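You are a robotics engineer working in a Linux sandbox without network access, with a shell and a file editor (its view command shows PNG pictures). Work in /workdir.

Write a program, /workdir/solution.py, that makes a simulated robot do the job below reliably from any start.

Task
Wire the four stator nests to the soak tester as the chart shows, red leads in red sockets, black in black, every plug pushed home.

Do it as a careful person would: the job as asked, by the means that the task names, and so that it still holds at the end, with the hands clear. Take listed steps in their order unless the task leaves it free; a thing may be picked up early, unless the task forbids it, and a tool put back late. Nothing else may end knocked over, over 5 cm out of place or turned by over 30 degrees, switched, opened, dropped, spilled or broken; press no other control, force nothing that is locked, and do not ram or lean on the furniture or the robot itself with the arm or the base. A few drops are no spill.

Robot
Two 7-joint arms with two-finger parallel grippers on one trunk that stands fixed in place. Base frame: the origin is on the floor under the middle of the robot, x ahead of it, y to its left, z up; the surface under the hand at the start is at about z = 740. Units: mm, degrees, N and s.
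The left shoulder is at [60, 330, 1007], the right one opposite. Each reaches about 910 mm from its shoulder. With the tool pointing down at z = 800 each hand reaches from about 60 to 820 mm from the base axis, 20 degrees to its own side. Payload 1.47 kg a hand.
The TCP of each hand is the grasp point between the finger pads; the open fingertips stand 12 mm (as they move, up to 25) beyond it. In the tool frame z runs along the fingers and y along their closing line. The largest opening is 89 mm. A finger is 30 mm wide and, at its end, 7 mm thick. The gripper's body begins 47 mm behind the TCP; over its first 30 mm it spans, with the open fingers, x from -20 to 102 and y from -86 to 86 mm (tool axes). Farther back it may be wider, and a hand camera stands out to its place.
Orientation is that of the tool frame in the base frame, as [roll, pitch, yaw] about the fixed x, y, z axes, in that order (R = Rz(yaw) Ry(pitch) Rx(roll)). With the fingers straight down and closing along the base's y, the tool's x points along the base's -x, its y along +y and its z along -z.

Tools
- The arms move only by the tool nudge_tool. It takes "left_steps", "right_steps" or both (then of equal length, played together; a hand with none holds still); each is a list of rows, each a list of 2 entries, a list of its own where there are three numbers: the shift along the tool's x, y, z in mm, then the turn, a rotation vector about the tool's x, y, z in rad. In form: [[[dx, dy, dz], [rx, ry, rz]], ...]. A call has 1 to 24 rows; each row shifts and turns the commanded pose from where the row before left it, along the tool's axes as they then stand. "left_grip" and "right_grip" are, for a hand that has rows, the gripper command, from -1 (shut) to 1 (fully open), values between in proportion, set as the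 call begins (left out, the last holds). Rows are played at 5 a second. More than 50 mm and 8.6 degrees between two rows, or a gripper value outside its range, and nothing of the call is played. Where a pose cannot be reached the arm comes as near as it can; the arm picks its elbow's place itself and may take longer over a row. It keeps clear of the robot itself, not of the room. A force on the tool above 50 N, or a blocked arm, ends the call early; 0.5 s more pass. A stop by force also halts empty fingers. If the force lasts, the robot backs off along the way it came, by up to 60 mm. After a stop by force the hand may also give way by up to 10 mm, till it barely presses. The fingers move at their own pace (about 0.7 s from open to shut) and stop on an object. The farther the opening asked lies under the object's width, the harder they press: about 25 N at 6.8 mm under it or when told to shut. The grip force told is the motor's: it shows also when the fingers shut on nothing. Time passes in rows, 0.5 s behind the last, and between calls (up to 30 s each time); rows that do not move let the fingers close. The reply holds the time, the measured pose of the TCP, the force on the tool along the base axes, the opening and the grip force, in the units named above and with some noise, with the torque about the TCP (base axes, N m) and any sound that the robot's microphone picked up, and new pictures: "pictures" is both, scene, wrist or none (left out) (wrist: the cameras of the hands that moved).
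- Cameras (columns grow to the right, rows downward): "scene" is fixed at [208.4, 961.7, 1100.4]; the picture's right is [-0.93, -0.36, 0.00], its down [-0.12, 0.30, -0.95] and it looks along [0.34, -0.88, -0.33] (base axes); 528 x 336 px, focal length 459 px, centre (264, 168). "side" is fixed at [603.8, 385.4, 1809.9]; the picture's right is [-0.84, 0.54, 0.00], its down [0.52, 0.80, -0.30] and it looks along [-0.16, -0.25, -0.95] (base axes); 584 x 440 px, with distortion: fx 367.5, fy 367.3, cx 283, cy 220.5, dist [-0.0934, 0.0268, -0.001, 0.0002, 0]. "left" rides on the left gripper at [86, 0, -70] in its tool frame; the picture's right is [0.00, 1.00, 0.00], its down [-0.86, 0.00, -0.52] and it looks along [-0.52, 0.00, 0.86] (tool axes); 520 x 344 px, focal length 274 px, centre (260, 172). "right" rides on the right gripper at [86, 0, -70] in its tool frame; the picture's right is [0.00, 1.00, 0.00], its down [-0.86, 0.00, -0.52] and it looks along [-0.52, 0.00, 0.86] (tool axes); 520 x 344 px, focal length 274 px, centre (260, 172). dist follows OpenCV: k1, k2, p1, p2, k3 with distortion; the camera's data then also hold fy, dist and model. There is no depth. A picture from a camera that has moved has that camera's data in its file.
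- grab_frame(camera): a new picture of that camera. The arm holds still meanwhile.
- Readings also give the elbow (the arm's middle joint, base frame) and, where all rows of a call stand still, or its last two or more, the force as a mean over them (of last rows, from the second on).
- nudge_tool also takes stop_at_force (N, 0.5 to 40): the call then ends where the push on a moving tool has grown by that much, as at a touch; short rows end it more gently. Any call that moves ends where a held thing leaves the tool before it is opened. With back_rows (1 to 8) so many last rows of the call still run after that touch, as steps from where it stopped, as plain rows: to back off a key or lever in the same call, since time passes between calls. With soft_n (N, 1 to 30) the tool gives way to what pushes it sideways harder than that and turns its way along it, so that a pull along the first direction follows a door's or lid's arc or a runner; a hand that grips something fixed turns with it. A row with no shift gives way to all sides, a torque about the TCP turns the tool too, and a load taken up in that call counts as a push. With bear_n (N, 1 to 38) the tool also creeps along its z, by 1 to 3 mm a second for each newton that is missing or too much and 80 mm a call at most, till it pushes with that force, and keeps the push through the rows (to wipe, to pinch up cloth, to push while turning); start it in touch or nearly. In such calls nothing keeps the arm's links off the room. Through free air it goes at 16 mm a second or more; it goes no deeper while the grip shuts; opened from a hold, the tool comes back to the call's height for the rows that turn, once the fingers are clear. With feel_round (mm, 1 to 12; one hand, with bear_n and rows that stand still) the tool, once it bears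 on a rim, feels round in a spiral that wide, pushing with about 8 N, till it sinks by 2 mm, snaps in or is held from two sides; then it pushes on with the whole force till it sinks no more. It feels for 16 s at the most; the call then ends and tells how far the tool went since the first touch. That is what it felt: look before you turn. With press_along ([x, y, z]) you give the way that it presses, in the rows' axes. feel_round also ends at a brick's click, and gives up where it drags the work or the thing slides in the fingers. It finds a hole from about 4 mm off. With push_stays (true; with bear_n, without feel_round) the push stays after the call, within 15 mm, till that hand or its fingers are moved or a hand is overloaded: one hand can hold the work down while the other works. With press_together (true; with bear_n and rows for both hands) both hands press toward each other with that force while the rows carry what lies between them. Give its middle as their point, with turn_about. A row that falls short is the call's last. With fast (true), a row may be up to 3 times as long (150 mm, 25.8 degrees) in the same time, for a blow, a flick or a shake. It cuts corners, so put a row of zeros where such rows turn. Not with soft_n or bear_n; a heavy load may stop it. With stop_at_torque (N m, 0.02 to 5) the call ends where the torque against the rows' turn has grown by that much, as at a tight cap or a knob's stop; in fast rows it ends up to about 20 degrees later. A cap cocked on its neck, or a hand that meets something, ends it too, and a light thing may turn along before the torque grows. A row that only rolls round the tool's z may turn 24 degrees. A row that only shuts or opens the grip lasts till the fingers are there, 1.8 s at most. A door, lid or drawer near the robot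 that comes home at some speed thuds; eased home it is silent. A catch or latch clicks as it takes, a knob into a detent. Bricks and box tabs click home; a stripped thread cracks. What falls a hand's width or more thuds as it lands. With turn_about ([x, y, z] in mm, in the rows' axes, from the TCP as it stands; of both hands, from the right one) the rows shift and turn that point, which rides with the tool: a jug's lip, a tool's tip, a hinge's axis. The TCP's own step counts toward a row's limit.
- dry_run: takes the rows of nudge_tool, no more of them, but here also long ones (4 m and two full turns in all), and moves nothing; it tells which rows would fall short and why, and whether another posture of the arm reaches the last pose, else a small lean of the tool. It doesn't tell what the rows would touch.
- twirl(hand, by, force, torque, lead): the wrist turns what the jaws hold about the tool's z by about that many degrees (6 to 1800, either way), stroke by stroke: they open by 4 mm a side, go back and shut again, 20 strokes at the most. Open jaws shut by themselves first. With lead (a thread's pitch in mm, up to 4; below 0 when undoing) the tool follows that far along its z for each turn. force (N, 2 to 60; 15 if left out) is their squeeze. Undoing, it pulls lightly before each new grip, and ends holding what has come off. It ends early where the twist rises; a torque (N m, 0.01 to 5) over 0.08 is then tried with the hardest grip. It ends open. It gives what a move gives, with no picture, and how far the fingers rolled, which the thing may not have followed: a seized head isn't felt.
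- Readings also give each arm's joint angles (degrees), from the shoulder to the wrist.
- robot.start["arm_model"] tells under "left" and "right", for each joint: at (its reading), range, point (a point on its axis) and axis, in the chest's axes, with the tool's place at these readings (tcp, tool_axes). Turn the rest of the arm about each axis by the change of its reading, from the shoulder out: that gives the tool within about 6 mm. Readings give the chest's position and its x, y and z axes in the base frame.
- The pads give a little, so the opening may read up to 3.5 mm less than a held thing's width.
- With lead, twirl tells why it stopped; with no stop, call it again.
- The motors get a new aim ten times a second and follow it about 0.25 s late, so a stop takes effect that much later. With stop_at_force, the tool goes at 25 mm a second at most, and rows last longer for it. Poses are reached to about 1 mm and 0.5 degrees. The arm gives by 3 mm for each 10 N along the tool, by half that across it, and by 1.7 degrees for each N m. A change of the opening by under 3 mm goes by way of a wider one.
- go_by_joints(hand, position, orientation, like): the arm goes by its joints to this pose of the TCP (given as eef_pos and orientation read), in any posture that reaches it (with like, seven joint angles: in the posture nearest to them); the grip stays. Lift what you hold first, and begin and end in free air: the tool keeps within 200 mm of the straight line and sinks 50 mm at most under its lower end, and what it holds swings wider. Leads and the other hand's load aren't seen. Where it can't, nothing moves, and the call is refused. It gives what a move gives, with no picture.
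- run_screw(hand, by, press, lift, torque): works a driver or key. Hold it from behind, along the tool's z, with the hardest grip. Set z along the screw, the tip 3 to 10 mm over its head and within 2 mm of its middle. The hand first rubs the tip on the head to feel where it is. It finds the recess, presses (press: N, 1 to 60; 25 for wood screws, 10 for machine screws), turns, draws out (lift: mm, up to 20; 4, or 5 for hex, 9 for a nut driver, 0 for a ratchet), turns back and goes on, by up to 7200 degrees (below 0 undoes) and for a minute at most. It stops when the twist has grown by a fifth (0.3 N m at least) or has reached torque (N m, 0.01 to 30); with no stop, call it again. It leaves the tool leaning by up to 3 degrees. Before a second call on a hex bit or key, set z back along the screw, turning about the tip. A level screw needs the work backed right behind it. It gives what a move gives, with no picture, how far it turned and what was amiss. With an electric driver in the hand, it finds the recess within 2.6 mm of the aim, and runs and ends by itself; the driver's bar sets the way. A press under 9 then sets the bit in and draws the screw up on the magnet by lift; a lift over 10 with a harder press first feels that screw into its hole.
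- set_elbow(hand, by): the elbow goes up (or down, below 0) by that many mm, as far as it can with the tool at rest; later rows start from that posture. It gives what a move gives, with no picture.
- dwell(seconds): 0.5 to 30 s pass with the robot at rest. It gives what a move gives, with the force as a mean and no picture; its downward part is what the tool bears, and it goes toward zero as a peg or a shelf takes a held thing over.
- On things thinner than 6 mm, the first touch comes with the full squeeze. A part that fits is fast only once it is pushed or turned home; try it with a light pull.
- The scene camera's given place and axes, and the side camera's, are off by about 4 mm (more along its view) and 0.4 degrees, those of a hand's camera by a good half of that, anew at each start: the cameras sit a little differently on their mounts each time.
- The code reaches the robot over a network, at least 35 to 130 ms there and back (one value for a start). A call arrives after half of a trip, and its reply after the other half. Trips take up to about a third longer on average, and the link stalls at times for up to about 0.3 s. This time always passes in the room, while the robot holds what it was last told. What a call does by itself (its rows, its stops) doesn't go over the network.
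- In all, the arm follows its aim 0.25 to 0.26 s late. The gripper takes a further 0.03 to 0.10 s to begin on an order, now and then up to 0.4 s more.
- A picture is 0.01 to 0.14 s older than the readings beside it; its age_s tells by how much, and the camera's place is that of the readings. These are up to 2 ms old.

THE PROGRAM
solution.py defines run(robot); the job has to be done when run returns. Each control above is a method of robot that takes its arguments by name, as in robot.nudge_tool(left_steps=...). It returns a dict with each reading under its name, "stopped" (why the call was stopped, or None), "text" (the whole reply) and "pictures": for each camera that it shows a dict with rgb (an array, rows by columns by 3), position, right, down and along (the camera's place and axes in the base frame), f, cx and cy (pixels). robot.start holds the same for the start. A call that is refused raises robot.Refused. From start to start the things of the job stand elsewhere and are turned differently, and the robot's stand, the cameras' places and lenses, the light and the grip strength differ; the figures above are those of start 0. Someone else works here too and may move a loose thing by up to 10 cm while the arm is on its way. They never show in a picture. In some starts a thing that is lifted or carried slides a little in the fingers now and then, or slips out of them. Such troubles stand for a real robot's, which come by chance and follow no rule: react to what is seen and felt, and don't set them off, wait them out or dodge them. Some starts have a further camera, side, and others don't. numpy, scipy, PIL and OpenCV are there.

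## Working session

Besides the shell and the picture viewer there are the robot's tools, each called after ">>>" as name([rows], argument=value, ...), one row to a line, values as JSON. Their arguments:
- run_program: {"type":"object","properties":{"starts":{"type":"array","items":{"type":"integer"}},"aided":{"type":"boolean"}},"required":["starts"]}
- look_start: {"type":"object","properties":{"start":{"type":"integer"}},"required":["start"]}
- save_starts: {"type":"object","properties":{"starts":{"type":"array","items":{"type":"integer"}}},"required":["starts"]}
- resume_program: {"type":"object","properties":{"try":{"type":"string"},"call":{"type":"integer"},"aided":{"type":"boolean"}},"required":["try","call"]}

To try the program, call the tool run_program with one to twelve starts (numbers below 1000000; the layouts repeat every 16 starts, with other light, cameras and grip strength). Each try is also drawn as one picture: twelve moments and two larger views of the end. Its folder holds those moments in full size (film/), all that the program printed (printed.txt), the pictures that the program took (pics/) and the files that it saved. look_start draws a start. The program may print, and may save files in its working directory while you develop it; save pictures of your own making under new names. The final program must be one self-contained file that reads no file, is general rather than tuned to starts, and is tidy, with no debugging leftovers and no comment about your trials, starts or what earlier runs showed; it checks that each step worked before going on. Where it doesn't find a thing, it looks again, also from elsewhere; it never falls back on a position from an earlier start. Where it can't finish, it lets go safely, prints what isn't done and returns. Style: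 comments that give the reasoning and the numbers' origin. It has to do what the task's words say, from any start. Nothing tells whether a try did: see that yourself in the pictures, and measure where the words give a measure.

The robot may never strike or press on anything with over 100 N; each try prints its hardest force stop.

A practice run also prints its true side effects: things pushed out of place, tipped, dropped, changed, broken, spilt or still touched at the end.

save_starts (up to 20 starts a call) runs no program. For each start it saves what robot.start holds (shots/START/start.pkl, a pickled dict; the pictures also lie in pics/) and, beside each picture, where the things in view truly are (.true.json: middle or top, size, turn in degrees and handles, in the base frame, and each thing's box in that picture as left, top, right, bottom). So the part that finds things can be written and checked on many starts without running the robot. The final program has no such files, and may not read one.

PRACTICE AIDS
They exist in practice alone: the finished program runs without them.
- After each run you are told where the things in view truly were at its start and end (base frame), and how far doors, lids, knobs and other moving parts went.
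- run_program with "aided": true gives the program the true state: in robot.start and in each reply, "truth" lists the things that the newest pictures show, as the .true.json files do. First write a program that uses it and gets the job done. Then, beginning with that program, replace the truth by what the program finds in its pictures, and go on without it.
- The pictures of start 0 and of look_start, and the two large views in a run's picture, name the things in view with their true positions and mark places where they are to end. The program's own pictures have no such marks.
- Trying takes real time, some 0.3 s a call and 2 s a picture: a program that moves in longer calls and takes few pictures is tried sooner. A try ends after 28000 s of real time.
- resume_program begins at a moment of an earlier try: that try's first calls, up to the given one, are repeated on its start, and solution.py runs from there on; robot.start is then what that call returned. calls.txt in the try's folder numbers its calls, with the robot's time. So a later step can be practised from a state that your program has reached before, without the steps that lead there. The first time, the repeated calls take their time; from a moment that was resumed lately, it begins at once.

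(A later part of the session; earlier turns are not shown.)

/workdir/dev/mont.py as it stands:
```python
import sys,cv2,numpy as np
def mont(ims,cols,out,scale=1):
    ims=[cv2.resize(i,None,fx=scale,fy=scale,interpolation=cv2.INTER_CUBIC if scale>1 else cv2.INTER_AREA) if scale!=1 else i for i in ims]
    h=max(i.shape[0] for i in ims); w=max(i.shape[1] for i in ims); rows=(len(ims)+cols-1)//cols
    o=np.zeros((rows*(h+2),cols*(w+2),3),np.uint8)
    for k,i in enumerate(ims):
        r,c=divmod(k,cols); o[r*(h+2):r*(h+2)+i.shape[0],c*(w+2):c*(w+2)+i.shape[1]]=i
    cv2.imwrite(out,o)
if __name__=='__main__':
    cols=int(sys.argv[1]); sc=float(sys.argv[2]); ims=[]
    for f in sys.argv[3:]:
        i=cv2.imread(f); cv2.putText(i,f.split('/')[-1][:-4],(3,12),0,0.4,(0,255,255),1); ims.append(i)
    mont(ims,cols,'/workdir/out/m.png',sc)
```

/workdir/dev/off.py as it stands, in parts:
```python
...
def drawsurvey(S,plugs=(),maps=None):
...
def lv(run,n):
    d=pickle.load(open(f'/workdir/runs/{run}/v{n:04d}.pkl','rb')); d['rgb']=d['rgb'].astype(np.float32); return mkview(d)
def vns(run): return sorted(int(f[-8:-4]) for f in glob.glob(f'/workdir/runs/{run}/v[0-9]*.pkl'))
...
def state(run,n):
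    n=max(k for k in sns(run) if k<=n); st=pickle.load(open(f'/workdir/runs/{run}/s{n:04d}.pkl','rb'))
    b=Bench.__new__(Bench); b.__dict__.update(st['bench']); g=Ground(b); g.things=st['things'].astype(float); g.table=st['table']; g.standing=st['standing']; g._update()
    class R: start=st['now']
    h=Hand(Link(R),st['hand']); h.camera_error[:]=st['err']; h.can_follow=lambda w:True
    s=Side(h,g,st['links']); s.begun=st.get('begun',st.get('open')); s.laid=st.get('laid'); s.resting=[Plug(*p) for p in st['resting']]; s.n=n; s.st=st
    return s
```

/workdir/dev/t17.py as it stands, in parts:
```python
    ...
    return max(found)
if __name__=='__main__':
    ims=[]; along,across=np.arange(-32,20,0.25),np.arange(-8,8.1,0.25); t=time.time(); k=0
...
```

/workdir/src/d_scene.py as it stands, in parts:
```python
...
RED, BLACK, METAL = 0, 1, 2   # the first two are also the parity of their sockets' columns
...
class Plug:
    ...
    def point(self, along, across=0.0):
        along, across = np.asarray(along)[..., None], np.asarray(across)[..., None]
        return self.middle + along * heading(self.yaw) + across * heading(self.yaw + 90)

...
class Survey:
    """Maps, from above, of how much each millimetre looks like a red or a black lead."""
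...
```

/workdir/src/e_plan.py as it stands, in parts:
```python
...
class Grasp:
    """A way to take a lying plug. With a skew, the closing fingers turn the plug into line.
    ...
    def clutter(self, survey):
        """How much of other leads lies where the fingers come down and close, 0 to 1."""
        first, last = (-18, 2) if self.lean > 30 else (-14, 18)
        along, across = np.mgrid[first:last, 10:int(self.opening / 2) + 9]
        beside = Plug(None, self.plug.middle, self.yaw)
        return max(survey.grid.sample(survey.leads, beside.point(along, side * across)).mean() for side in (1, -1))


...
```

```bash
cd /workdir && sed -n 100,140p src/g_job.py; echo ------; cat dev/off.py; echo -----; cat dev/dbg.py; echo ----; cat dev/t23.py; echo; cat dev/pp.py; ls runs* 2>/dev/null | tail -40; ls
```

```text
    # -- choosing

    def stance(self, link):
        """The camera's heading for both plugs of a link that leaves their cord without twist:
        across the link, on the robot's side. A twisted cord flops over the sockets."""
        return self.hand.side * yaw_of(self.bench.sockets[link[1]] - self.bench.sockets[link[0]]) - 105

    def crowded(self, places, busy=None):
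        return self.survey.grid.sample(self.busy if busy is None else busy, places, outside=5.0)

    def mat_places(self):
        return [self.bench.point(ahead, self.hand.side * (self.bench.end + out), PLUG_RADIUS)
                for ahead in range(-200, 201, 20) for out in range(80, 301, 20)]

    def goals(self, plug):
        """Free places to lay a plug where the hand fits at its full lean, the least trouble first.
        A cord springs back unless it runs straight back from the plug."""
        anchor, found = plug.point(-150) if self.first is None else self.first, []
        for place, twist in itertools.product(self.mat_places(), (-120, -105, -90, -75, -60, 75, 90, 105)):
            goal = Plug(plug.colour, place, self.hand.yaw(twist))
            cord = (place - anchor)[:2]
            bend = abs(wrap(goal.yaw - yaw_of(cord)))
            if self.first is None or (200 < np.linalg.norm(cord) < 295 and bend < 50):
                found.append((np.linalg.norm(place - plug.middle) / 150 + bend / 60, goal))
        crowds = self.crowded([goal.middle for _, goal in found], self.survey.busy(plug))
        ranked = (found[i][1] for i in np.argsort([cost for cost, _ in found] + 1.5 * crowds))
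        return (goal for goal in ranked if all(self.plan.easy(Grasp(goal).above(0, back)) for back in (10, -15)))

    def landings(self, socket):
        """How a lead's free plug may come to lie, the least trouble first: (trouble, plug, hand's pose).
        It comes down on its pin and falls toward the socket. At 285 from there the cord has no
        slack to speak of; slack makes it bow out and hang on a stator."""
        if socket not in self.options:
            self.options[socket] = []
            for twist, distance in itertools.product(range(50, 141, 10), (225, 255, 285)):
                yaw = self.hand.yaw(twist)
                place = self.bench.sockets[socket] + distance * heading(yaw) + (PLUG_RADIUS - BOX_HEIGHT) * UP
                plug = Plug(None, place, yaw)
                hang = self.plan.hanging(plug.point(30))
                if hang is not None and any(self.plan.easy(Grasp(plug, lean).pose) for lean in (20, 0)):
------
import sys,glob,pickle,time; sys.path.insert(0,'/workdir/dev')
exec(''.join(open(f).read() for f in sorted(glob.glob('/workdir/src/*.py'))),globals())
from mont import mont
class _R:
    def __init__(s,n=0): s.start=pickle.load(open(f'/workdir/shots/{n}/start.pkl','rb'))
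def mkhands(n=0):
    link=Link(_R(n)); return [Hand(link,'left'),Hand(link,'right')]
def mkview(d):
    v=View.__new__(View); v.__dict__.update(d); return v
def bgr(a): return np.clip(a,0,255).astype(np.uint8)[...,::-1].copy()
def top(a): return a[::-1,::-1].copy()
np.set_printoptions(suppress=True,precision=2,linewidth=200)
def loadviews(run):
    D=pickle.load(open(f'/workdir/runs/{run}/views.pkl','rb'))
    return {k:(mkview(v) if isinstance(v,dict) else [(n,mkview(w)) for n,w in v] if k=='cal' else v) for k,v in D.items()}
def drawsurvey(S,plugs=(),maps=None):
    m=S.mean if maps is None else maps
    im=np.dstack([m[1]*255,m[1]*255,np.maximum(m[0],m[1])*255]); im[~S.seen]=(70,40,0)
    im=np.ascontiguousarray(im.astype(np.uint8)); px=lambda p:tuple(int(round(q)) for q in ((p[:2]-S.grid.low)/S.grid.cell)[::-1])
    for p in plugs:
        cv2.arrowedLine(im,px(p.middle),px(p.point(30)),(0,255,0),1)
        if p.cord is not None:
            for q in p.cord: cv2.circle(im,px(q),0,(0,255,0),-1)
    im=top(im); H,W=im.shape[:2]
    for n,p in enumerate(plugs):
        x,y=px(p.point(35)); cv2.putText(im,f'{n}:{p.score:.2f}',(W-x,H-y),0,0.4,(0,255,255),1)
    return im
def say(*a): print(*[(np.round(x,1).tolist() if isinstance(x,np.ndarray) else x) for x in a])
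def lv(run,n):
    d=pickle.load(open(f'/workdir/runs/{run}/v{n:04d}.pkl','rb')); d['rgb']=d['rgb'].astype(np.float32); return mkview(d)
def vns(run): return sorted(int(f[-8:-4]) for f in glob.glob(f'/workdir/runs/{run}/v[0-9]*.pkl'))
def sns(run): return sorted(int(f[-8:-4]) for f in glob.glob(f'/workdir/runs/{run}/s[0-9]*.pkl'))
def state(run,n):
    n=max(k for k in sns(run) if k<=n); st=pickle.load(open(f'/workdir/runs/{run}/s{n:04d}.pkl','rb'))
    b=Bench.__new__(Bench); b.__dict__.update(st['bench']); g=Ground(b); g.things=st['things'].astype(float); g.table=st['table']; g.standing=st['standing']; g._update()
    class R: start=st['now']
    h=Hand(Link(R),st['hand']); h.camera_error[:]=st['err']; h.can_follow=lambda w:True
    s=Side(h,g,st['links']); s.begun=st.get('begun',st.get('open')); s.laid=st.get('laid'); s.resting=[Plug(*p) for p in st['resting']]; s.n=n; s.st=st
    return s
-----


# ---- development only
import pickle as _pk, time as _tm
_S={'n':0,'link':None,'t0':_tm.time(),'cpu':_tm.process_time()}
RESUME=None
def say(*a):
    l=_S['link']
    with open('say.txt','a') as f: print('[%d %.0f]'%(_S['n'],l.now['t'] if l else 0),*[(np.round(x,1).tolist() if isinstance(x,np.ndarray) else x) for x in a],file=f)
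def _vd(v):
    d=dict(v.__dict__); d['rgb']=d['rgb'].astype(np.uint8); return d
_call=Link.call
def _c(self,control,**k):
    _S['link']=self; _S['n']+=1
    r=_call(self,control,**k)
    t=r.get('text','')
    with open('log.txt','a') as f:
        if control=='dry_run': f.write('%d dry %s\n'%(_S['n'],'ok' if 'fall short' not in t else t[:300].replace('\n',' | ')))
        elif control!='grab_frame':
            h='right' if ('right_steps' in k or k.get('hand')=='right') else 'left'
            f.write('%d %.1f %s %s n=%d %s %s F%s w%s J%s %s\n'%(_S['n'],r['t'],control[:5],h[0],len(k.get(h+'_steps',[])),r[h+'_eef_pos'],r[h+'_orientation'],r[h+'_ft_force'],r[h+'_grip_width'],np.round(r[h+'_joint angles']).astype(int).tolist(),' | '.join(l for l in t.split('\n') if 'heard' in l or 'stopped' in l or 'reach' in l)))
    if control!='dry_run':
        for l in t.split('\n'):
            if ('heard' in l and l.strip()!='heard: snap') or 'out of reach' in l: say('!!',l[:200])
    return r
Link.call=_c
_look=Hand.look
def _z(h):
    b=_S.get('bench')
    for t in h.link.now.get('truth') or []:
        if b is not None and t['name'].endswith(' plug') and 775<t['centre'][2]<800:
            d=np.linalg.norm(b.sockets[...,:2]-t['centre'][:2],axis=2); k=np.unravel_index(d.argmin(),d.shape)
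            if d.min()<5 and _S.setdefault('z',{}).get(k)!=t['centre'][2]: _S['z'][k]=t['centre'][2]; say('Z',socket_name(k).replace(' ',''),round(t['centre'][2]-782))
def _l(self):
    v=_look(self); _z(self); v.n=_S['n']; v.who=self.name; _pk.dump(_vd(v),open('v%04d.pkl'%_S['n'],'wb')); return v
Hand.look=_l
_hi=Hand.__init__
def _h(self,link,name):
    _hi(self,link,name); _S.setdefault('hands',{}).setdefault(name,self)
Hand.__init__=_h
_step=Side.step
def _s(self,*a):
    g=self.ground; b=g.bench; _S['bench']=b
    pl=lambda L:[(p.colour,p.middle,p.yaw) for p in L]
    st=dict(bench=b.__dict__,things=g.things.astype(np.int16),table=g.table,standing=set(g.standing),links=list(self.links),begun=self.begun,laid=self.laid,popped=self.hand.link.popped,hand=self.hand.name,err=self.hand.camera_error.copy(),errs={k:h.camera_error.copy() for k,h in _S['hands'].items()},resting=pl(self.resting),grasps=[(pl([q.plug])[0],q.lean,q.skew) for q in self.tried_grasps],stances=self.tried_stances,landings=self.tried_landings,now={k:v for k,v in self.hand.link.now.items() if k not in('pictures','truth')})
    _pk.dump(st,open('s%04d.pkl'%_S['n'],'wb'))
    return _step(self,*a)
Side.step=_s
def _load(robot,run_,n):
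    st=_pk.load(open('/workdir/runs/%s/s%04d.pkl'%(run_,n),'rb')); _S['n']=n
    link=Link(robot); link.now={**st['now'],**link.now}; _S['link']=link
    hs={k:Hand(link,k) for k in('left','right')}
    for k in hs: hs[k].camera_error[:]=st['errs'][k]
    b=Bench.__new__(Bench); b.__dict__.update(st['bench']); g=Ground(b); g.things=st['things'].astype(float); g.table=st['table']; g.standing=st['standing']; g._update()
    s=Side(hs[st['hand']],g,st['links']); s.begun=st['begun']; s.laid=st['laid']; s.tried_stances=st['stances']; s.tried_landings=st['landings']; s.resting=[Plug(*p) for p in st['resting']]; s.tried_grasps=[Grasp(Plug(*p),a,b) for p,a,b in st['grasps']]
    _S['bench']=b
    return s
_run=run
def run(robot):
    try:
        if RESUME: RESUME[2](_load(robot,*RESUME[:2]))
        else: _run(robot)
    finally:
        try:
            h=_S['hands']['left']; b=_S['bench']; h.park(); _S['hands']['right'].park()
            T=[]; ims=[]
            for y in (150,-20):
                v=h.look_from(b.point(-120,y,330),180,12); ims.append(v.rgb[::-1,::-1,::-1].astype(np.uint8)); T+=h.link.now.get('truth') or []
            cv2.imwrite('end.png',np.hstack(ims))
            if T:
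                P=[t for t in T if t['name'].endswith(' plug')]; out=''
                for r in (1,0):
                    for c in range(8):
                        q=[t for t in P if np.hypot(*(np.array(t['centre'][:2])-b.sockets[r,c][:2]))<5]
                        out+=' '+(q[0]['name'][0]+'%d'%(q[0]['centre'][2]-782) if q else '--')
                    out+=' |'
                print('TRUTH',out)
            h.park()
        except Exception as e: print('end',e)
        print('real %.0f s, cpu %.0f'%(_tm.time()-_S['t0'],_tm.process_time()-_S['cpu']))
----
exec(open('/workdir/dev/off.py').read())
run,a,b=sys.argv[1],int(sys.argv[2]),int(sys.argv[3])
S=state(run,a); mid=S.bench.point(0,S.hand.side*(S.bench.end+190))
S.survey=Survey(S.ground,[lv(run,a),lv(run,b)],mid,(350,260)); self=S
plugs=[p for c in (RED,BLACK) for p in S.plugs(c)]
for plug in plugs:
    lead = [p.point(np.arange(-24, 28, 4))[:, :2] for p in (plug, plug.partner) if p]
    lead = np.vstack(lead + ([] if plug.cord is None else [plug.cord]))
    over = self.survey.mean[1 - plug.colour] - self.survey.mean[plug.colour]
    o=self.survey.grid.sample(over, lead)
    self.busy = self.survey.busy(plug, plug.partner)
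    print(plug.colour,plug.middle.round(),'over',(o>0.4).sum(),o.max().round(2),'partner',plug.partner is not None,'score',round(plug.score,2),'cl',round(Grasp(plug).clutter(S.survey),2),'easy',S.plan.easy(Grasp(plug).pose),[(l,round(S.landings(l[0])[0][0],2)) for l in S.to_do if l[0][1]%2==plug.colour])
im=drawsurvey(S.survey,plugs)[330:640,40:300]; v=lv(run,b); g=S.survey.grid; rgb=top(bgr(v.at(g.points(S.survey.level))[0]*1.5))[330:640,40:300]
cv2.imwrite('/workdir/out/m.png',cv2.resize(np.hstack([im,rgb]),None,fx=3,fy=3))

import sys,re
# compact print of a run's printed.txt; -q: only the unusual lines; optional call range
q='-q' in sys.argv; A=[a for a in sys.argv[1:] if a!='-q']
runs=[a for a in A if not a.isdigit()]; R=[int(a) for a in A if a.isdigit()] or [0,99999]
for run in runs:
    lines=[]; cur=['',False]; lines.append(cur)
    def new(t,odd=False):
        global cur; cur=[t,odd]; lines.append(cur)
    def add(t,odd=False): cur[0]+=t; cur[1]|=odd
    for l in open(f'/workdir/runs/{run}/say.txt' if __import__('os').path.exists(f'/workdir/runs/{run}/say.txt') else f'/workdir/runs/{run}/printed.txt'):
        l=l.rstrip().replace('np.float64','').replace('.0,',',').replace('.0]',']').replace('60.0','60').replace('the commanded pose is now the measured one','').replace(', ',',')
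        m=re.match(r'\[(\d+) (\d+)\] (\S+)(.*)',l)
        if not m:
            if not l.startswith((' ','left hand:','right hand:','TRUTH','the chart says A to 2,B to 4,C to 1,D to 3')): new(l[:160],True)
            continue
        n,t,k,r=m.groups()
        if not R[0]<=int(n)<=R[1]: continue
        v=[float(x) for x in re.findall(r'-?\d[\d.]*',r)]
        if k=='close':
            if abs(v[0])+abs(v[1])>5 or abs(v[3])>8 or v[4]<0.6: add(' close'+r,True)
        elif k=='touch':
            if abs(v[0])>1.5: add(' touch'+r,True)
        elif k=='slip': add(' s%g'%v[0]+('(c%g)'%v[1] if v[1]<1.0 else '')+('/%g'%v[2] if abs(v[2]-12.3)>0.7 else ''),abs(v[0])>5 or v[1]<1.0 or cur[0].count(' s')>2)
        elif k in('TAKE','FETCH'): new(f'{n} {k}'+r.replace(' 60 0 ',' ').replace(' cl 0.0 ',' ').removesuffix(' cl 0.0')[:150]+getattr(sys,'_l','')); sys._l=''
        elif k in('TROUBLE','PULL','!!'): new(f'{n} {k}'+r[:170],True)
        elif k=='loose':
            if r.count('(')!=1: new(f'{n} loose'+r,True)
            else: sys._l=' d%d/%d'%(v[0],v[1])
        elif k=='SPREAD': add(' SP'+r.split(' top')[0])
        elif k=='CARRY': add(' >'+r[:-2].replace('.0','').replace(' psi',''))
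        elif k=='push':
            if v[0]<10: sys._k=0; add(f' f{n}[%g,%g]'%(v[1],v[2])+'!'*('True' in r),v[1]>3 or not 7<v[2]<17)
            else: sys._k+=1; add(' %g'%v[2]+'?'*('False' in r),'False' in r or (sys._k%2==0 and not 14.3<v[2]<17.5))
        elif k=='Z':
            if v[-1]: add(' Z'+r,True)
        elif k=='votes':
            if (('True' in r) and sum(v[2:])<2) or (('False' in r) and sum(v[2:])>-1): new(f'{n} votes'+r,('True' in r)==(sum(v[2:])<1))
        elif k!='look': add(f' {k}'+r,True)
    print('==',run); print('\n'.join(t for t,odd in lines if t and (odd or not q)))
008_start1
008_start14
008_start7
008_start9
009_start7
009_start9
010_start0
011_start7
012_start7
012_start9
013_start1
013_start9
014_start1
014_start9
015_start18
015_start19
015_start20
015_start21
016_start16
016_start22
016_start23
016_start24
016_start26
016_start27
016_start28
016_start29
016_start30
016_start31
017_start27
018_start27
019_start38
019_start40
019_start45
019_start48
020_start32
020_start34
020_start35
020_start39
020_start42
020_start47
dev
old
out
pics
runs
shots
solution.py
src
start0
```

```bash
cd /workdir && cat src/b_bench.py src/c_chart.py; sed -n 318,330p src/a_base.py; df -h /workdir | tail -1
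```

```text
# ------------------------------------------------------------ the two boxes

def redness(rgb):
    """0 to 1; by chroma, so that shade and exposure do not matter."""
    r, g, b = np.moveaxis(rgb, -1, 0)
    return np.clip(((r - np.maximum(g, b)) / (r + g + b + 20) + 0.02) / 0.2, 0, 1)


def blueness(rgb):
    r, g, b = np.moveaxis(rgb, -1, 0)
    return (b - r) / (r + g + b + 10)


def socket_lattice(x, y, z, yaw, gap=ROW_GAP, slip=0.0, pitch=PAIR_PITCH, width=PAIR_WIDTH):
    """Sockets [row, column]: row 0 is the tester's, 1 the nests'; columns run
    from the robot's left (1 and A) to its right, red in the even ones."""
    column = np.arange(8)
    along = (1.5 - column // 2) * pitch + (0.5 - column % 2) * width
    return np.array([[x, y, z] + row * gap * heading(yaw) + (along[:, None] + row * slip) * heading(yaw + 90)
                     for row in (-0.5, 0.5)])


def find_lattice(views):
    """Rough (x, y, yaw) of the sockets' middle from the red discs, or None."""
    grid = Grid([250, -500], [950, 500], 1.0)
    looks = [view.at(grid.points(BENCH_Z + BOX_HEIGHT)) for view in views]
    radius = np.hypot(*(np.indices((31, 31)) - 15))
    middle, surround = radius < 8, (radius > 12) & (radius < 15)
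    pattern = middle / middle.sum() - 2 * surround / surround.sum()
    score = np.max([cv2.filter2D(redness(rgb) * seen, -1, pattern) for rgb, seen in looks], axis=0)
    spots = grid.xy[(score > 0.45) & (score == ndimage.maximum_filter(score, 15))]
    best = (6.5, None)   # seven of the eight red sockets rule out a shift by one pair
    for spot, yaw in itertools.product(spots, np.arange(-20.0, 20.1, 1.0)):
        model = socket_lattice(0, 0, 0, yaw)[:, ::2, :2].reshape(-1, 2)
        for anchor in model:
            off = np.linalg.norm((model - anchor + spot)[:, None] - spots, axis=2).min(1)
            votes = (off < 9).sum() - np.minimum(off, 9).sum() / 200
            if votes > best[0]:
                best = (votes, (*(spot - anchor), yaw))
    return best[1]


def socket_pixel(view, guess, search):
    """Pixel of the socket's middle, from its white ring, or None if that is not whole."""
    grid = Grid.around(guess, 12 + search, 1 / 3)
    rgb, seen = view.at(grid.points(guess[2]))
    radius = np.hypot(*(np.indices((73, 73)) - 36)) / 3
    pattern = np.where(radius < SOCKET_RADIUS - 1, -1.0, radius < SOCKET_RADIUS + 0.5).astype(np.float32)
    _, match, _, (j, i) = cv2.minMaxLoc(cv2.matchTemplate(rgb[..., 1].copy(), pattern, cv2.TM_CCOEFF_NORMED))
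    if match < 0.3:
        return None
    middle = np.append(grid.xy[i + 36, j + 36], guess[2])
    spokes = np.array([heading(a) for a in np.arange(0, 360, 7.5)])
    radii = SOCKET_RADIUS + np.arange(-2.5, 2.5, 0.1)
    terms = np.c_[spokes[:, :2], np.ones(48), spokes[:, 0] * spokes[:, 1], spokes[:, 0] ** 2 - 0.5]
    for _ in range(2):   # fit an ellipse to the steepest rise of green on each spoke
        rgb, seen = view.at(middle + spokes[:, None] * radii[:, None])
        rise = ndimage.gaussian_filter1d(rgb[..., 1], 4, axis=1, order=1, mode="nearest")
        weight = np.maximum(rise - 0.5 * rise.max(1, keepdims=True), 0)
        if not seen.all() or (weight.sum(1) <= 0).any():
            return None
        edge = weight @ radii / weight.sum(1)
        fit = np.linalg.lstsq(terms, edge, rcond=None)[0]
        middle[:2] += fit[:2]
    return view.project(middle) if np.std(edge - terms @ fit) < 0.25 else None


def adjust(hands, views, lattice):
    """Fit the lattice and both cameras' mounts to the sockets in all views."""
    usual = np.array([ROW_GAP, 0.0, PAIR_PITCH, PAIR_WIDTH])
    for search in (9, 4):
        sockets = socket_lattice(*lattice).reshape(-1, 3)
        seen = []
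        for number, view in views:
            found = {i: socket_pixel(view, s, search) for i, s in enumerate(sockets)}
            found = {i: pixel for i, pixel in found.items() if pixel is not None}
            if len(found) >= 2:
                seen.append((number, view, list(found), np.array(list(found.values()))))
        if any(sum(s[0] == number for s in seen) < 3 for number in range(len(hands))):
            raise Trouble("the sockets are seen in too few pictures")

        def residuals(x):
            model, errors = socket_lattice(*x[:8]).reshape(-1, 3), x[8:].reshape(-1, 6)
            misses = [(view.project(model[which], errors[number]) - pixels).ravel()
                      for number, view, which, pixels in seen]
            # Weak priors: the mounts are off by about 2.5 mm and 0.3 degrees.
            priors = [(errors / np.repeat([5.0, 0.01], 3)).ravel(), (x[4:8] - usual) / 5]
            return np.concatenate(misses + priors)

        first = np.concatenate([lattice] + [hand.camera_error for hand in hands])
        fit = least_squares(residuals, first, loss="soft_l1", f_scale=0.7, x_scale="jac")
        lattice = fit.x[:8]
        for hand, error in zip(hands, fit.x[8:].reshape(-1, 6)):
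            hand.camera_error[:] = error
    if np.median(np.abs(fit.fun)) > 0.8:
        raise Trouble("the pictures of the sockets do not agree")
    return lattice


class Bench:
    """The two boxes, with axes along them: ahead from the tester to the nests, and left."""

    def __init__(self, lattice):
        self.sockets = socket_lattice(*lattice)
        self.middle = np.array(lattice[:3])
        self.top, self.floor = lattice[2], lattice[2] - BOX_HEIGHT
        self.ahead, self.left = heading(lattice[3]), heading(lattice[3] + 90)
        self.row = lattice[4] / 2                        # from the middle to either row
        self.end = 1.5 * lattice[6] + lattice[7] / 2     # ... and to the outer sockets

    def point(self, ahead, left, height=0.0):
        """A place given from the sockets' middle, its height from the bench."""
        return self.middle + ahead * self.ahead + left * self.left + (height - BOX_HEIGHT) * UP

    def local(self, points):
        d = np.asarray(points)[..., :2] - self.middle[:2]
        return d @ self.ahead[:2], d @ self.left[:2]

    def heights(self, points):
        """Of the boxes, their bolt lugs and the stators over the bench, as measured in pictures."""
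        ahead, left = self.local(points)
        tester, nests, out = ahead + self.row, ahead - self.row, np.abs(left) - self.end
        lugs = (out < 47) & ((np.abs(tester + 20) < 14) | (np.abs(nests - 61) < 14))
        boxes = (out < 25) & (((tester > -67) & (tester < 27)) | ((nests > -20) & (nests < 143)))
        stators = (out < 25) & (np.hypot(nests - 86, left % PAIR_PITCH - PAIR_PITCH / 2) < 47)
        return np.select([stators, boxes, lugs], [BOX_HEIGHT + 52, BOX_HEIGHT, 9.0], 0.0)


# ---------------------------------------------------------------- the chart

def read_chart(view):
    """The tester's port (0 to 3) for each of the nests A to D, or None.
    The chart joins an upper row of red dots, A to D, to a lower one, 1 to 4, by red lines."""
    red = redness(view.rgb).astype(np.float32)
    thick = cv2.morphologyEx((red > 0.5).astype(np.uint8) * view.clear, cv2.MORPH_OPEN, disc(2))
    _, _, boxes, middles = cv2.connectedComponentsWithStats(thick)
    green = view.rgb[..., 1].astype(np.uint8)
    paper = cv2.medianBlur(green, 25) > 0.6 * np.percentile(green, 90)
    dots = np.array([m for (_, _, w, h, _), m in zip(boxes[1:], middles[1:])
                     if max(w, h) < 20 and paper[int(m[1]), int(m[0])]])
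    if len(dots) != 8:
        return None
    rays = np.array([view.ray(dot) for dot in dots])
    order = np.argsort(-rays[:, 2] / rays[:, 0])
    nests, ports = (dots[row[np.argsort(-rays[row, 1] / rays[row, 0])]] for row in (order[:4], order[4:]))
    # A line is some 2 px wide and paler than a dot; black lines cross it here and there.
    tint = cv2.dilate(red - np.median(red), disc(1))
    share = np.linspace(0.1, 0.9, 60)[:, None]
    drawn = np.array([[np.mean(ndimage.map_coordinates(tint, (a + share * (b - a)).T[::-1], order=1) > 0.15)
                       for b in ports] for a in nests])
    rows, columns = linear_sum_assignment(-drawn)
    chosen = drawn[rows, columns]
    drawn[rows, columns] = 0
    return columns.tolist() if chosen.min() > max(0.6, drawn.max() + 0.15) else None
        reply = self.link.call("dry_run", **{f"{self.name}_steps": self._rows(way, 500, 70)[:24]})
        return "fall short" not in reply["text"]

    def move(self, *way, step=40.0, angle=8.0, **options):
        """Go through the poses in straight lines; a last still row lets the arm settle."""
        reply = self.play(self._rows(way, step, angle) + [self.STILL], **options)
        if reply["stopped"]:
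            raise Trouble(f"the {self.name} hand was stopped: {reply['stopped']}")
        if "out of reach" in reply["text"]:
            self._by_joints(self.pose, self.joints)   # brings the aim back to where the hand is
            raise Trouble(f"the {self.name} hand fell short of its aim")

    def settle(self, pose, tolerance=0.5):
/dev/vda        252G  6.0G   76G   8% /
```

```bash
cd /workdir && python3 dev/pp.py 020_start47 020_start32 | cut -c1-260; cat dev/pl.py
```

```text
== 020_start47
79 TAKE [516,319] -71 s-1 SP [504,480] 90 286 -0.1 > black 1 -160 f101[0.3,10.8] 15.5 15.5
114 TAKE [512,496] 88 d302/18 s-1.75 > black C -160 f137[2.9,10.6] 13.4? 15.7
152 TAKE [604,-227] 110 s-2.5 s0.5 SP [602,-367] -70 286 0.2 > black 4 170 f180[0.7,10.7] 15.3 15.5
193 TAKE [617,-366] -67 d291/15 s-4.25 s-0.25 > black B 170 f218[1.7,10.7] 15.3 15.4
233 TAKE [435,387] -70 s-0.75 SP [504,498] 90 256 0.3 > red 1 -170 f254[0.9,13.1] 16.4? 16.7? Z red1 2
260 TROUBLE the plug does not go home
279 TAKE [632,300] -56 s-1 SP [416,482] 110 256 0.4 > red 1 160 f305[1,13.1] 14.5 14.8
318 TAKE [464,430] 115 d193/71 s1 > red C -170 f338[0.7,11.6] 15.7 16
353 TAKE [542,-210] 92 s-1 SP [554,-332] -80 286 -0.3 > red 4 170 f377[0.4,10.7] 15.4 15.4
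390 TAKE [559,-300] -101 d256/33 s0.25 > red B -180 f412[1.9,10.6] 15.1 15.1
427 TAKE [559,416] -83 cl 0.01 s1.25 SP [474,490] 120 286 0.1 > red A 150 f448[0.3,12.1] 16 16.4
461 TAKE [511,477] 138 d258/39 s-1 > red 2 160 f483[2.5,8.7] 14.5 14.9
498 TAKE [736,-183] 76 s1.5 SP [617,-336] -90 286 -0.4 > red D 160 f522[1.1,11.4] 15.8 16.1
535 TAKE [773,-303] -53 d298/160 s0.5 > red 3 -160 f555[0.5,13.1] 16.7 16.8
570 TAKE [627,368] -82 s0.5 SP [617,480] 90 286 -0.3 > black A 150 f594[2.2,10.9] 15.3 15.4
607 TAKE [622,486] 96 d293/8 s-1.25 > black 2 170 f628[0.8,10.8] 14.9 14.8
641 votes (0,7) True [0,1]
641 votes (1,3) True [0,0]
649 TAKE [466,-247] 83 60 -15 s1.25 SP [617,-384] -90 286 -0.4 > black D -150 f673[1.1,8.4] 14.2 14.7
686 TAKE [611,-322] -120 d225/62 s2 > black 3 -160 f709[1.6,11.2] 15.5 15.7
722 votes (0,0) True [0,1]
722 votes (1,3) True [0,0]
== 020_start32
79 TAKE [600,335] -107 s-0.25 SP [646,489] 60 286 0.3 > red 1 -170 f106[1.4,10.6] 15.1 15.3
119 FETCH [666,502] 56 20 0 to [661,483] 75.0 d307/23 s2 > red C -170 f151[0.9,12.1] 15.6 15.9
166 TAKE [616,-200] 87 s-2.25 s0 SP [454,-380] -100 286 0.2 > black 4 170 f191[1.3,10.9] 14.7 14.9
204 TAKE [449,-377] -109 cl 0.01 d284/6 s-4 s-0.25 > black B -170 f227[0.8,7.9] 14 14.2
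242 FETCH [707,348] -111 20 0 to [701,363] -90.0 s3.75 s1 SP [553,475] 80 286 0.1 > black 1 -170 f278[0.4,12] 15.2 15.7
291 TAKE [591,480] 72 60 15 d300/38 s0.75 > black C -170 f312[2.1,11.4] 15 15
327 TAKE [704,-230] 71 s-1.25 SP [617,-336] -90 286 -0.4 > red D -180 f350[0.7,10.7] 12.7? 13? regrip 4 12.5 13.8? 14.5? regrip -4 12.4 wipe 1 -3.6 to 21 1.0 f380[1.8,11] 14.2 14.7
393 TAKE [636,-321] -91 d271/25 s0.75 > red 3 -150 f414[1.5,10.5] 15.3 15.5
429 TAKE [441,397] -90 s0.75 SP [573,494] 100 256 0.2 > red A 160 f452[2.3,10.9] 15.1 15.4
465 TAKE [572,470] 128 d233/24 s-0.75 > red 2 160 f486[1.9,11.1] 15.2 15.3
501 TAKE [545,-207] 88 60 15 s0.75 SP [553,-332] -80 286 -0.3 > red 4 170 f523[2,11.1] 15.3 15.4
536 TAKE [558,-292] -101 d248/41 s0.25 > red B -160 f557[3.3,10.6] 14.9 15.1
572 FETCH [505,369] -38 0 0 cl 0.18 to [461,343] -60 touch 12.2 touch 12.1
589 TROUBLE a finger comes down on something
606 TAKE [505,368] -39 cl 0.31 touch 10.7 touch 9.5
626 TROUBLE a finger comes down on something
637 votes (0,7) True [0,1]
637 votes (1,5) True [1,0]
649 FETCH [520,390] -5 0 0 cl 0.07 to [421,323] -60 touch 11.7 touch 11.8
667 TROUBLE a finger comes down on something
684 FETCH [520,391] -7 0 0 cl 0.09 to [421,323] -60 touch 11.9 touch 12.0
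702 TROUBLE a finger comes down on something
719 FETCH [506,368] -40 0 0 cl 0.11 to [461,343] -60 touch 12.2 touch 12.4
737 TROUBLE a finger comes down on something
748 votes (0,7) True [0,1]
748 votes (1,5) True [1,0]
760 TAKE [520,391] -6 60 -30 cl 0.31 touch 10.7 touch 10.5
779 TROUBLE a finger comes down on something
796 TAKE [506,368] -39 cl 0.31 touch 10.9 touch 10.3
813 TROUBLE a finger comes down on something
826 TAKE [441,-183] 104 60 15 cl 0.01 s-0.75 SP [617,-384] -90 286 -0.4 > black D -160 f850[0.9,10.7] 14.8 14.9
863 TAKE [635,-328] -107 d231/59 s-3 s-0.25 > black 3 -160 f886[0.7,10.2] 14.8 15
899 votes (0,0) True [0,1]
899 votes (1,1) False [0,0]
907 FETCH [520,391] -7 0 30 cl 0.08 to [421,343] -60 touch 11.0 touch 11.6
927 TROUBLE a finger comes down on something
944 FETCH [507,368] -41 20 -30 cl 0.12 to [461,363] -60 touch 10.3 touch 8.3
965 TROUBLE a finger comes down on something
976 votes (0,7) True [0,1]
976 votes (1,1) False [0,0]
988 TAKE [507,368] -40 60 -30 cl 0.22 touch 3.4 s-4.75 s3 s0 SP [617,480] 90 286 -0.3 > black A 150 wipe 1 -0.7 to 20 0.3 f1024[3.4,7.6] 14.4 14.7
1037 FETCH [612,428] 118 20 0 to [621,463] 90.0 d235/52 s-5 s0.75 > black 2 170 f1072[0.9,11.4] 15.5 15.7
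1085 votes (0,7) True [0,1]
import sys,re,numpy as np
from scipy.spatial.transform import Rotation as Ro
# pl.py run n count : log lines in the frame of the camera's heading, relative to call n
run,n,c=sys.argv[1],int(sys.argv[2]),int(sys.argv[3]); first=None; out=''
for l in open(f'/workdir/runs/{run}/log.txt'):
    k=int(l.split()[0])
    if not n<=k<n+c or ' dry ' in l: continue
    p,o,F=[np.array(eval(x)) for x in re.findall(r'\[[^\]]*\]',l)[:3]]; A=Ro.from_euler('xyz',o,degrees=True).as_matrix()
    if first is None:
        first=p; y=A[:,1]*[1,1,0]; y/=np.linalg.norm(y); h=np.array([-y[1],y[0],0]); J=re.findall(r'J\[[^\]]*\]',l)[0]
    lean=np.degrees(np.arctan2(A[:,2]@h,-A[2,2])); roll=np.degrees(A[2,1]); d=p-first
    out+='\n  %d d(%.1f %.1f %.1f) lean %.1f roll %.1f F(%.0f %.0f %.0f) w%s %s'%(k,d@h,d@y,d[2],lean,roll,F@h,F@y,F[2],re.findall(r' w([\d.]+)',l)[0],'SNAP'*('snap' in l)+'POP'*('pop' in l)+'STOP'*('stopped' in l))
print(run,J,out)
```

```bash
cd /workdir && python3 dev/pl.py 020_start47 251 9; python3 dev/pl.py 020_start47 302 8;  python3 dev/pl.py 020_start47 670 8; python3 dev/pl.py 020_start32 224 8; python3 dev/pl.py 020_start32 347 16; grep -E "^(10[0-4]|22[6-9]|67[2-5]) " runs/020_start47/log.txt | cut -c1-40; for r in 32 34 35 39 42 47; do grep ' Z ' runs/020_start$r/say.txt | awk '$5!=0' | tr '\n' ';'; echo; done
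```

```text
020_start47 J[37, 3, -30, 148, -84, 7, -80] 
  252 d(0.0 0.0 0.0) lean -30.1 roll -0.3 F(0 -0 -1) w12.0 
  253 d(0.5 1.6 -1.2) lean -30.1 roll -0.3 F(1 -0 -0) w12.0 
  254 d(-0.5 1.2 -15.6) lean -30.2 roll -0.1 F(1 0 9) w12.3 
  255 d(-2.9 1.9 -19.3) lean -31.1 roll -0.5 F(-2 3 8) w12.0 
  256 d(-5.8 0.4 -19.4) lean -30.7 roll -0.5 F(-0 2 1) w12.0 
  258 d(-4.6 0.4 5.9) lean -30.7 roll -0.5 F(-0 1 1) w12.0 
  259 d(-0.8 -0.0 43.3) lean -30.2 roll -0.2 F(-1 -0 -1) w12.0 
020_start47 J[131, -6, -129, 159, -22, -12, -176] 
  302 d(0.0 0.0 0.0) lean -29.8 roll -0.0 F(-0 1 0) w12.6 
  303 d(-0.6 -0.4 2.3) lean -30.4 roll 0.4 F(-0 0 0) w12.6 
  304 d(-0.0 -0.4 0.3) lean -29.7 roll -0.3 F(-0 -0 -1) w12.6 
  305 d(0.2 1.2 -13.1) lean -31.6 roll -0.5 F(-2 -1 -0) w12.6 STOP
  306 d(-0.4 0.8 -15.1) lean -33.0 roll -0.5 F(-1 -0 -1) w12.6 SNAPSTOP
  307 d(-0.5 0.8 -15.5) lean -33.3 roll -0.3 F(2 0 6) w12.6 
  308 d(-0.4 0.9 -15.9) lean -33.3 roll -0.3 F(1 0 -0) w28.1 
020_start47 J[-4, 25, 21, 126, -34, 1, -163] 
  670 d(0.0 0.0 0.0) lean -30.2 roll 0.3 F(0 0 0) w12.3 
  671 d(0.4 -1.6 0.0) lean -30.0 roll 0.0 F(-1 0 0) w12.3 
  672 d(-0.1 -0.5 0.2) lean -29.9 roll -0.0 F(0 -1 -0) w12.3 
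  673 d(0.1 -1.1 -9.7) lean -30.6 roll -0.2 F(-1 0 0) w12.3 STOP
  674 d(1.0 -1.2 -16.4) lean -32.9 roll -0.3 F(0 0 -0) w12.3 SNAPSTOP
  675 d(0.6 -0.8 -17.1) lean -33.5 roll -0.3 F(2 1 8) w12.3 
  676 d(0.6 -0.9 -17.2) lean -33.6 roll -0.3 F(0 0 -1) w28.0 
020_start32 J[171, -64, -104, 94, -96, 67, -101] 
  224 d(0.0 0.0 0.0) lean -30.6 roll -0.1 F(0 -1 0) w12.1 
  226 d(-1.8 0.8 -44.3) lean -30.5 roll -0.0 F(-0 0 0) w12.1 
  227 d(-1.3 0.3 -53.5) lean -31.6 roll -0.2 F(-1 -0 1) w12.0 STOP
  228 d(-1.3 1.2 -60.5) lean -34.0 roll -0.4 F(-1 0 1) w12.0 SNAPSTOP
  229 d(-1.5 1.3 -60.8) lean -34.2 roll -0.2 F(1 -1 6) w12.1 
  230 d(-1.4 1.3 -60.9) lean -34.3 roll -0.2 F(-0 -1 0) w28.0 
020_start32 J[63, 31, -35, 121, -3, 7, -140] 
  347 d(0.0 0.0 0.0) lean -30.5 roll 0.3 F(0 -0 0) w12.3 
  348 d(-2.0 1.0 -1.8) lean -30.2 roll -0.2 F(-0 0 -0) w12.3 
  349 d(-1.0 1.3 -0.9) lean -30.2 roll -0.2 F(1 -0 1) w12.3 
  350 d(-1.4 1.7 -12.9) lean -30.6 roll -0.9 F(-1 1 0) w12.3 STOP
  351 d(-0.1 2.9 -16.6) lean -34.8 roll -2.0 F(1 -2 10) w12.3 
  352 d(-0.9 3.1 -16.8) lean -34.5 roll -1.9 F(2 1 7) w12.3 
  354 d(-0.7 3.2 -16.9) lean -34.5 roll -1.9 F(0 -0 -0) w16.9 
  355 d(-1.1 -1.7 -14.7) lean -30.0 roll -0.3 F(0 1 -0) w16.9 
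  356 d(-2.4 1.0 -10.8) lean -29.9 roll -0.2 F(0 -0 0) w16.9 
  357 d(-0.3 1.1 -10.9) lean -30.5 roll 0.0 F(-0 -0 -0) w17.1 
  358 d(-1.8 0.3 -11.8) lean -30.0 roll 0.3 F(-0 -1 0) w16.6 
  359 d(-1.1 1.3 -10.8) lean -30.2 roll -0.4 F(1 0 0) w16.6 
  360 d(-1.1 1.2 -10.8) lean -30.2 roll -0.4 F(-0 0 -0) w12.5 
  361 d(-0.9 0.8 -12.2) lean -31.0 roll 0.3 F(-2 2 7) w12.5 
  362 d(-0.5 0.9 -12.9) lean -31.2 roll 0.3 F(-4 4 5) w12.5 
100 104.8 nudge l n=2 [484.1, 187.1, 817
101 116.7 nudge l n=3 [483.1, 187.4, 804
102 123.8 nudge l n=3 [484.3, 187.0, 799
103 140.8 nudge l n=3 [484.7, 187.0, 799
104 142.6 nudge l n=1 [484.6, 187.0, 799
226 dry ok
227 400.1 nudge r n=15 [377.4, -400.6, 1
228 dry ok
229 402.6 nudge l n=9 [560.6, 410.1, 957
672 1330.5 nudge r n=2 [599.9, -108.6, 8
673 1333.2 nudge r n=3 [600.1, -109.2, 8
674 1342.3 nudge r n=3 [599.3, -109.7, 8
675 1359.4 nudge r n=3 [599.5, -109.2, 8


[322 633] Z red4 1;
[367 704] Z redB 12;
[567 1145] Z black1 1;[689 1414] Z black3 1;
[257 484] Z red1 2;
```

```bash
cd /workdir && python3 dev/pp.py 020_start35 300 330 | cut -c1-260; python3 dev/pp.py 020_start42 540 700 | cut -c1-260;  python3 dev/pp.py 020_start39 340 420 | cut -c1-260; grep -n "Z" runs/020_start42/say.txt | tail -8; grep -A3 -E "^(31[0-9]) " runs/020_start35/log.txt | cut -c1-400 | tail -14
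```

```text
== 020_start35
 s-1.25 SP [454,-336] -90 286 -0.4 > red 4 170 f312[1.3,11.3] 14.9 14.8 Z red4 1
325 TAKE [472,-303] -110 d254/38
== 020_start42
 s-1.5 SP [504,480] 90 286 -0.3 > black 1 -180 f557[1.2,11.2] 15.2 15 Z black1 1
570 TAKE [522,443] 110 cl 0.01 d250/41 s-2.25 s-0.25 > black C -180 wipe 1 -0.6 to 21 1.6 f600[0.6,11.3] 15.2 15.4
613 votes (0,7) True [0,1]
621 TAKE [418,-216] 81 s-2.25 s0.25 SP [617,-384] -90 286 -0.4 > black D -160 f647[1.8,12.1] 17.4 17.5
660 TAKE [685,-391] -87 d301/68 s-1 > black 3 -160 f679[0.7,13.5] 16.4 16.4 Z black3 1
692 votes (0,0) True [0,1]
== 020_start39
346 TAKE [523,-411] -121 d262/32 s0 > red B -180 f366[0.5,2.5] Z redB 12 wipe 1 -2.7 to 20 0.5 f380[6.3,12.4] 13? 13.6?
386 TROUBLE the plug does not go home
405 FETCH [633,-314] 179 20 45 cl 0.11 to [600,-379] -75.0 d209/51
91:[420 824] Z redA 0
101:[454 910] Z red2 0
112:[492 979] Z red4 0
124:[532 1071] Z redB 0
134:[567 1145] Z black1 1
147:[610 1240] Z blackC 0
174:[657 1339] Z blackD 0
184:[689 1414] Z black3 1
310 588.6 nudge r n=2 [433.9, -47.0, 817.4] [-179.6, 30.2, 170.2] F[-0.1, 0.2, 0.1] w12.6 J[46, 9, -4, 139, -62, 26, -73] 
311 589.6 nudge r n=2 [433.8, -47.3, 816.6] [179.6, 30.3, 169.7] F[-0.3, 0.3, -1.2] w12.6 J[46, 9, -5, 139, -63, 25, -72] 
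312 602.3 nudge r n=3 [433.1, -46.0, 803.6] [-178.7, 32.5, 170.6] F[0.6, 0.1, 0.9] w12.6 J[47, 11, -4, 138, -68, 27, -66] stopped in row 3 (right hand): it sank and bears again, or is held from two sides; the commanded pose is now the measured one
313 608.3 nudge r n=3 [432.1, -46.3, 799.4] [-179.1, 34.0, 169.3] F[0.6, 0.1, 0.4] w12.6 J[48, 12, -4, 138, -72, 28, -61] heard: snap | stopped in row 3 (right hand): it sank and bears again, or is held from two sides; the commanded pose is now the measured one
314 625.2 nudge r n=3 [432.4, -46.3, 799.5] [-178.9, 34.0, 170.3] F[-2.5, -1.1, 7.1] w12.1 J[46, 12, -3, 138, -73, 28, -61] 
315 626.6 nudge r n=1 [432.3, -46.3, 799.5] [-179.0, 34.0, 170.2] F[-0.6, 0.1, 0.7] w28.4 J[46, 12, -3, 138, -73, 28, -61] 
316 dry ok
317 628.1 nudge r n=4 [418.7, -45.0, 877.6] [-178.9, 33.9, 169.5] F[-0.1, 0.6, -0.4] w28.1 J[46, -2, 1, 141, -56, 36, -77] 
318 dry ok
319 629.5 nudge r n=4 [418.2, -44.4, 964.7] [-178.9, 33.9, 169.5] F[-0.5, -0.4, -0.2] w28.1 J[48, -11, 2, 137, -43, 46, -92] 
320 dry ok
321 633.4 nudge r n=16 [511.0, -266.9, 955.1] [179.8, -31.0, 90.1] F[-0.2, -0.7, 0.1] w28.1 J[25, 0, -30, 123, 34, 65, -113] 
323 dry ok
```

```bash
cd /workdir && cat > dev/t24.py <<'EOF'
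exec(open('/workdir/dev/off.py').read())
# surveys just before failing grasps
import re
cases=[('020_start32',572),('020_start32',907),('016_start22',302),('016_start22',420),('015_start21',556),('019_start38',657),('019_start40',764),('020_start39',405)]
def survey_at(run,n):
    S=state(run,n); ns=[k for k in vns(run) if S.n<k<=n]
    views=[lv(run,k) for k in ns]; views=[v for v in views if v.tcp[2]>900]
    mid=S.bench.point(0,S.hand.side*(S.bench.end+190))
    S.survey=Survey(S.ground,views,mid,(350,260)); return S,views
if __name__=='__main__':
  ims=[]
  for run,n in cases:
    try: S,views=survey_at(run,n)
    except Exception as e: print(run,n,e); continue
    plugs=[p for c in (RED,BLACK) for p in S.plugs(c)]
    print(run,n,S.n,len(views),[(p.colour,p.middle[:2].round().tolist(),round(p.yaw),round(float(p.score),2),p.partner is not None,round(float(Grasp(p).clutter(S.survey)),2)) for p in plugs])
    im=drawsurvey(S.survey,plugs)[100:620,30:490]; cv2.putText(im,f'{run} {n}',(5,15),0,0.5,(255,255,255),1); ims.append(im)
  while len(ims)%4: ims.append(0*ims[0])
  cv2.imwrite('/workdir/out/m.png',np.vstack([np.hstack(ims[i:i+4]) for i in range(0,len(ims),4)]))
EOF
python3 dev/t24.py
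```

```text
020_start32 572 566 2 [(1, [505.0, 369.0], -38, 0.83, True, 0.36), (1, [520.0, 389.0], -9, 0.81, True, 0.33)]
020_start32 907 901 2 [(1, [507.0, 369.0], -39, 0.82, True, 0.32), (1, [520.0, 391.0], -7, 0.82, True, 0.26)]
016_start22 302 294 2 [(1, [588.0, 349.0], -18, 0.75, True, 0.47), (1, [594.0, 364.0], -29, 0.62, True, 0.56)]
016_start22 420 398 4 [(1, [588.0, 350.0], -17, 0.73, True, 0.58), (1, [594.0, 364.0], -29, 0.57, True, 0.63)]
015_start21 556 548 2 [(0, [608.0, -218.0], 96, 0.87, True, 0.81), (0, [592.0, -219.0], 89, 0.85, True, 0.85)]
019_start38 657 651 2 [(0, [460.0, 556.0], 103, 0.96, False, 0.0), (1, [591.0, 346.0], -23, 0.92, True, 0.17), (1, [602.0, 368.0], -26, 0.74, True, 0.15)]
019_start40 764 758 2 [(1, [651.0, -152.0], 9, 0.87, True, 0.46), (1, [640.0, -177.0], 20, 0.8, True, 0.06)]
020_start39 405 391 4 [(0, [633.0, -314.0], 179, 0.94, False, 0.0), (0, [765.0, -256.0], 56, 0.94, True, 0.0), (0, [796.0, -278.0], 56, 0.93, True, 0.0), (1, [417.0, -324.0], 79, 0.87, True, 0.0), (1, [455.0, -331.0], 78, 0.86, True, 0.0)]
```

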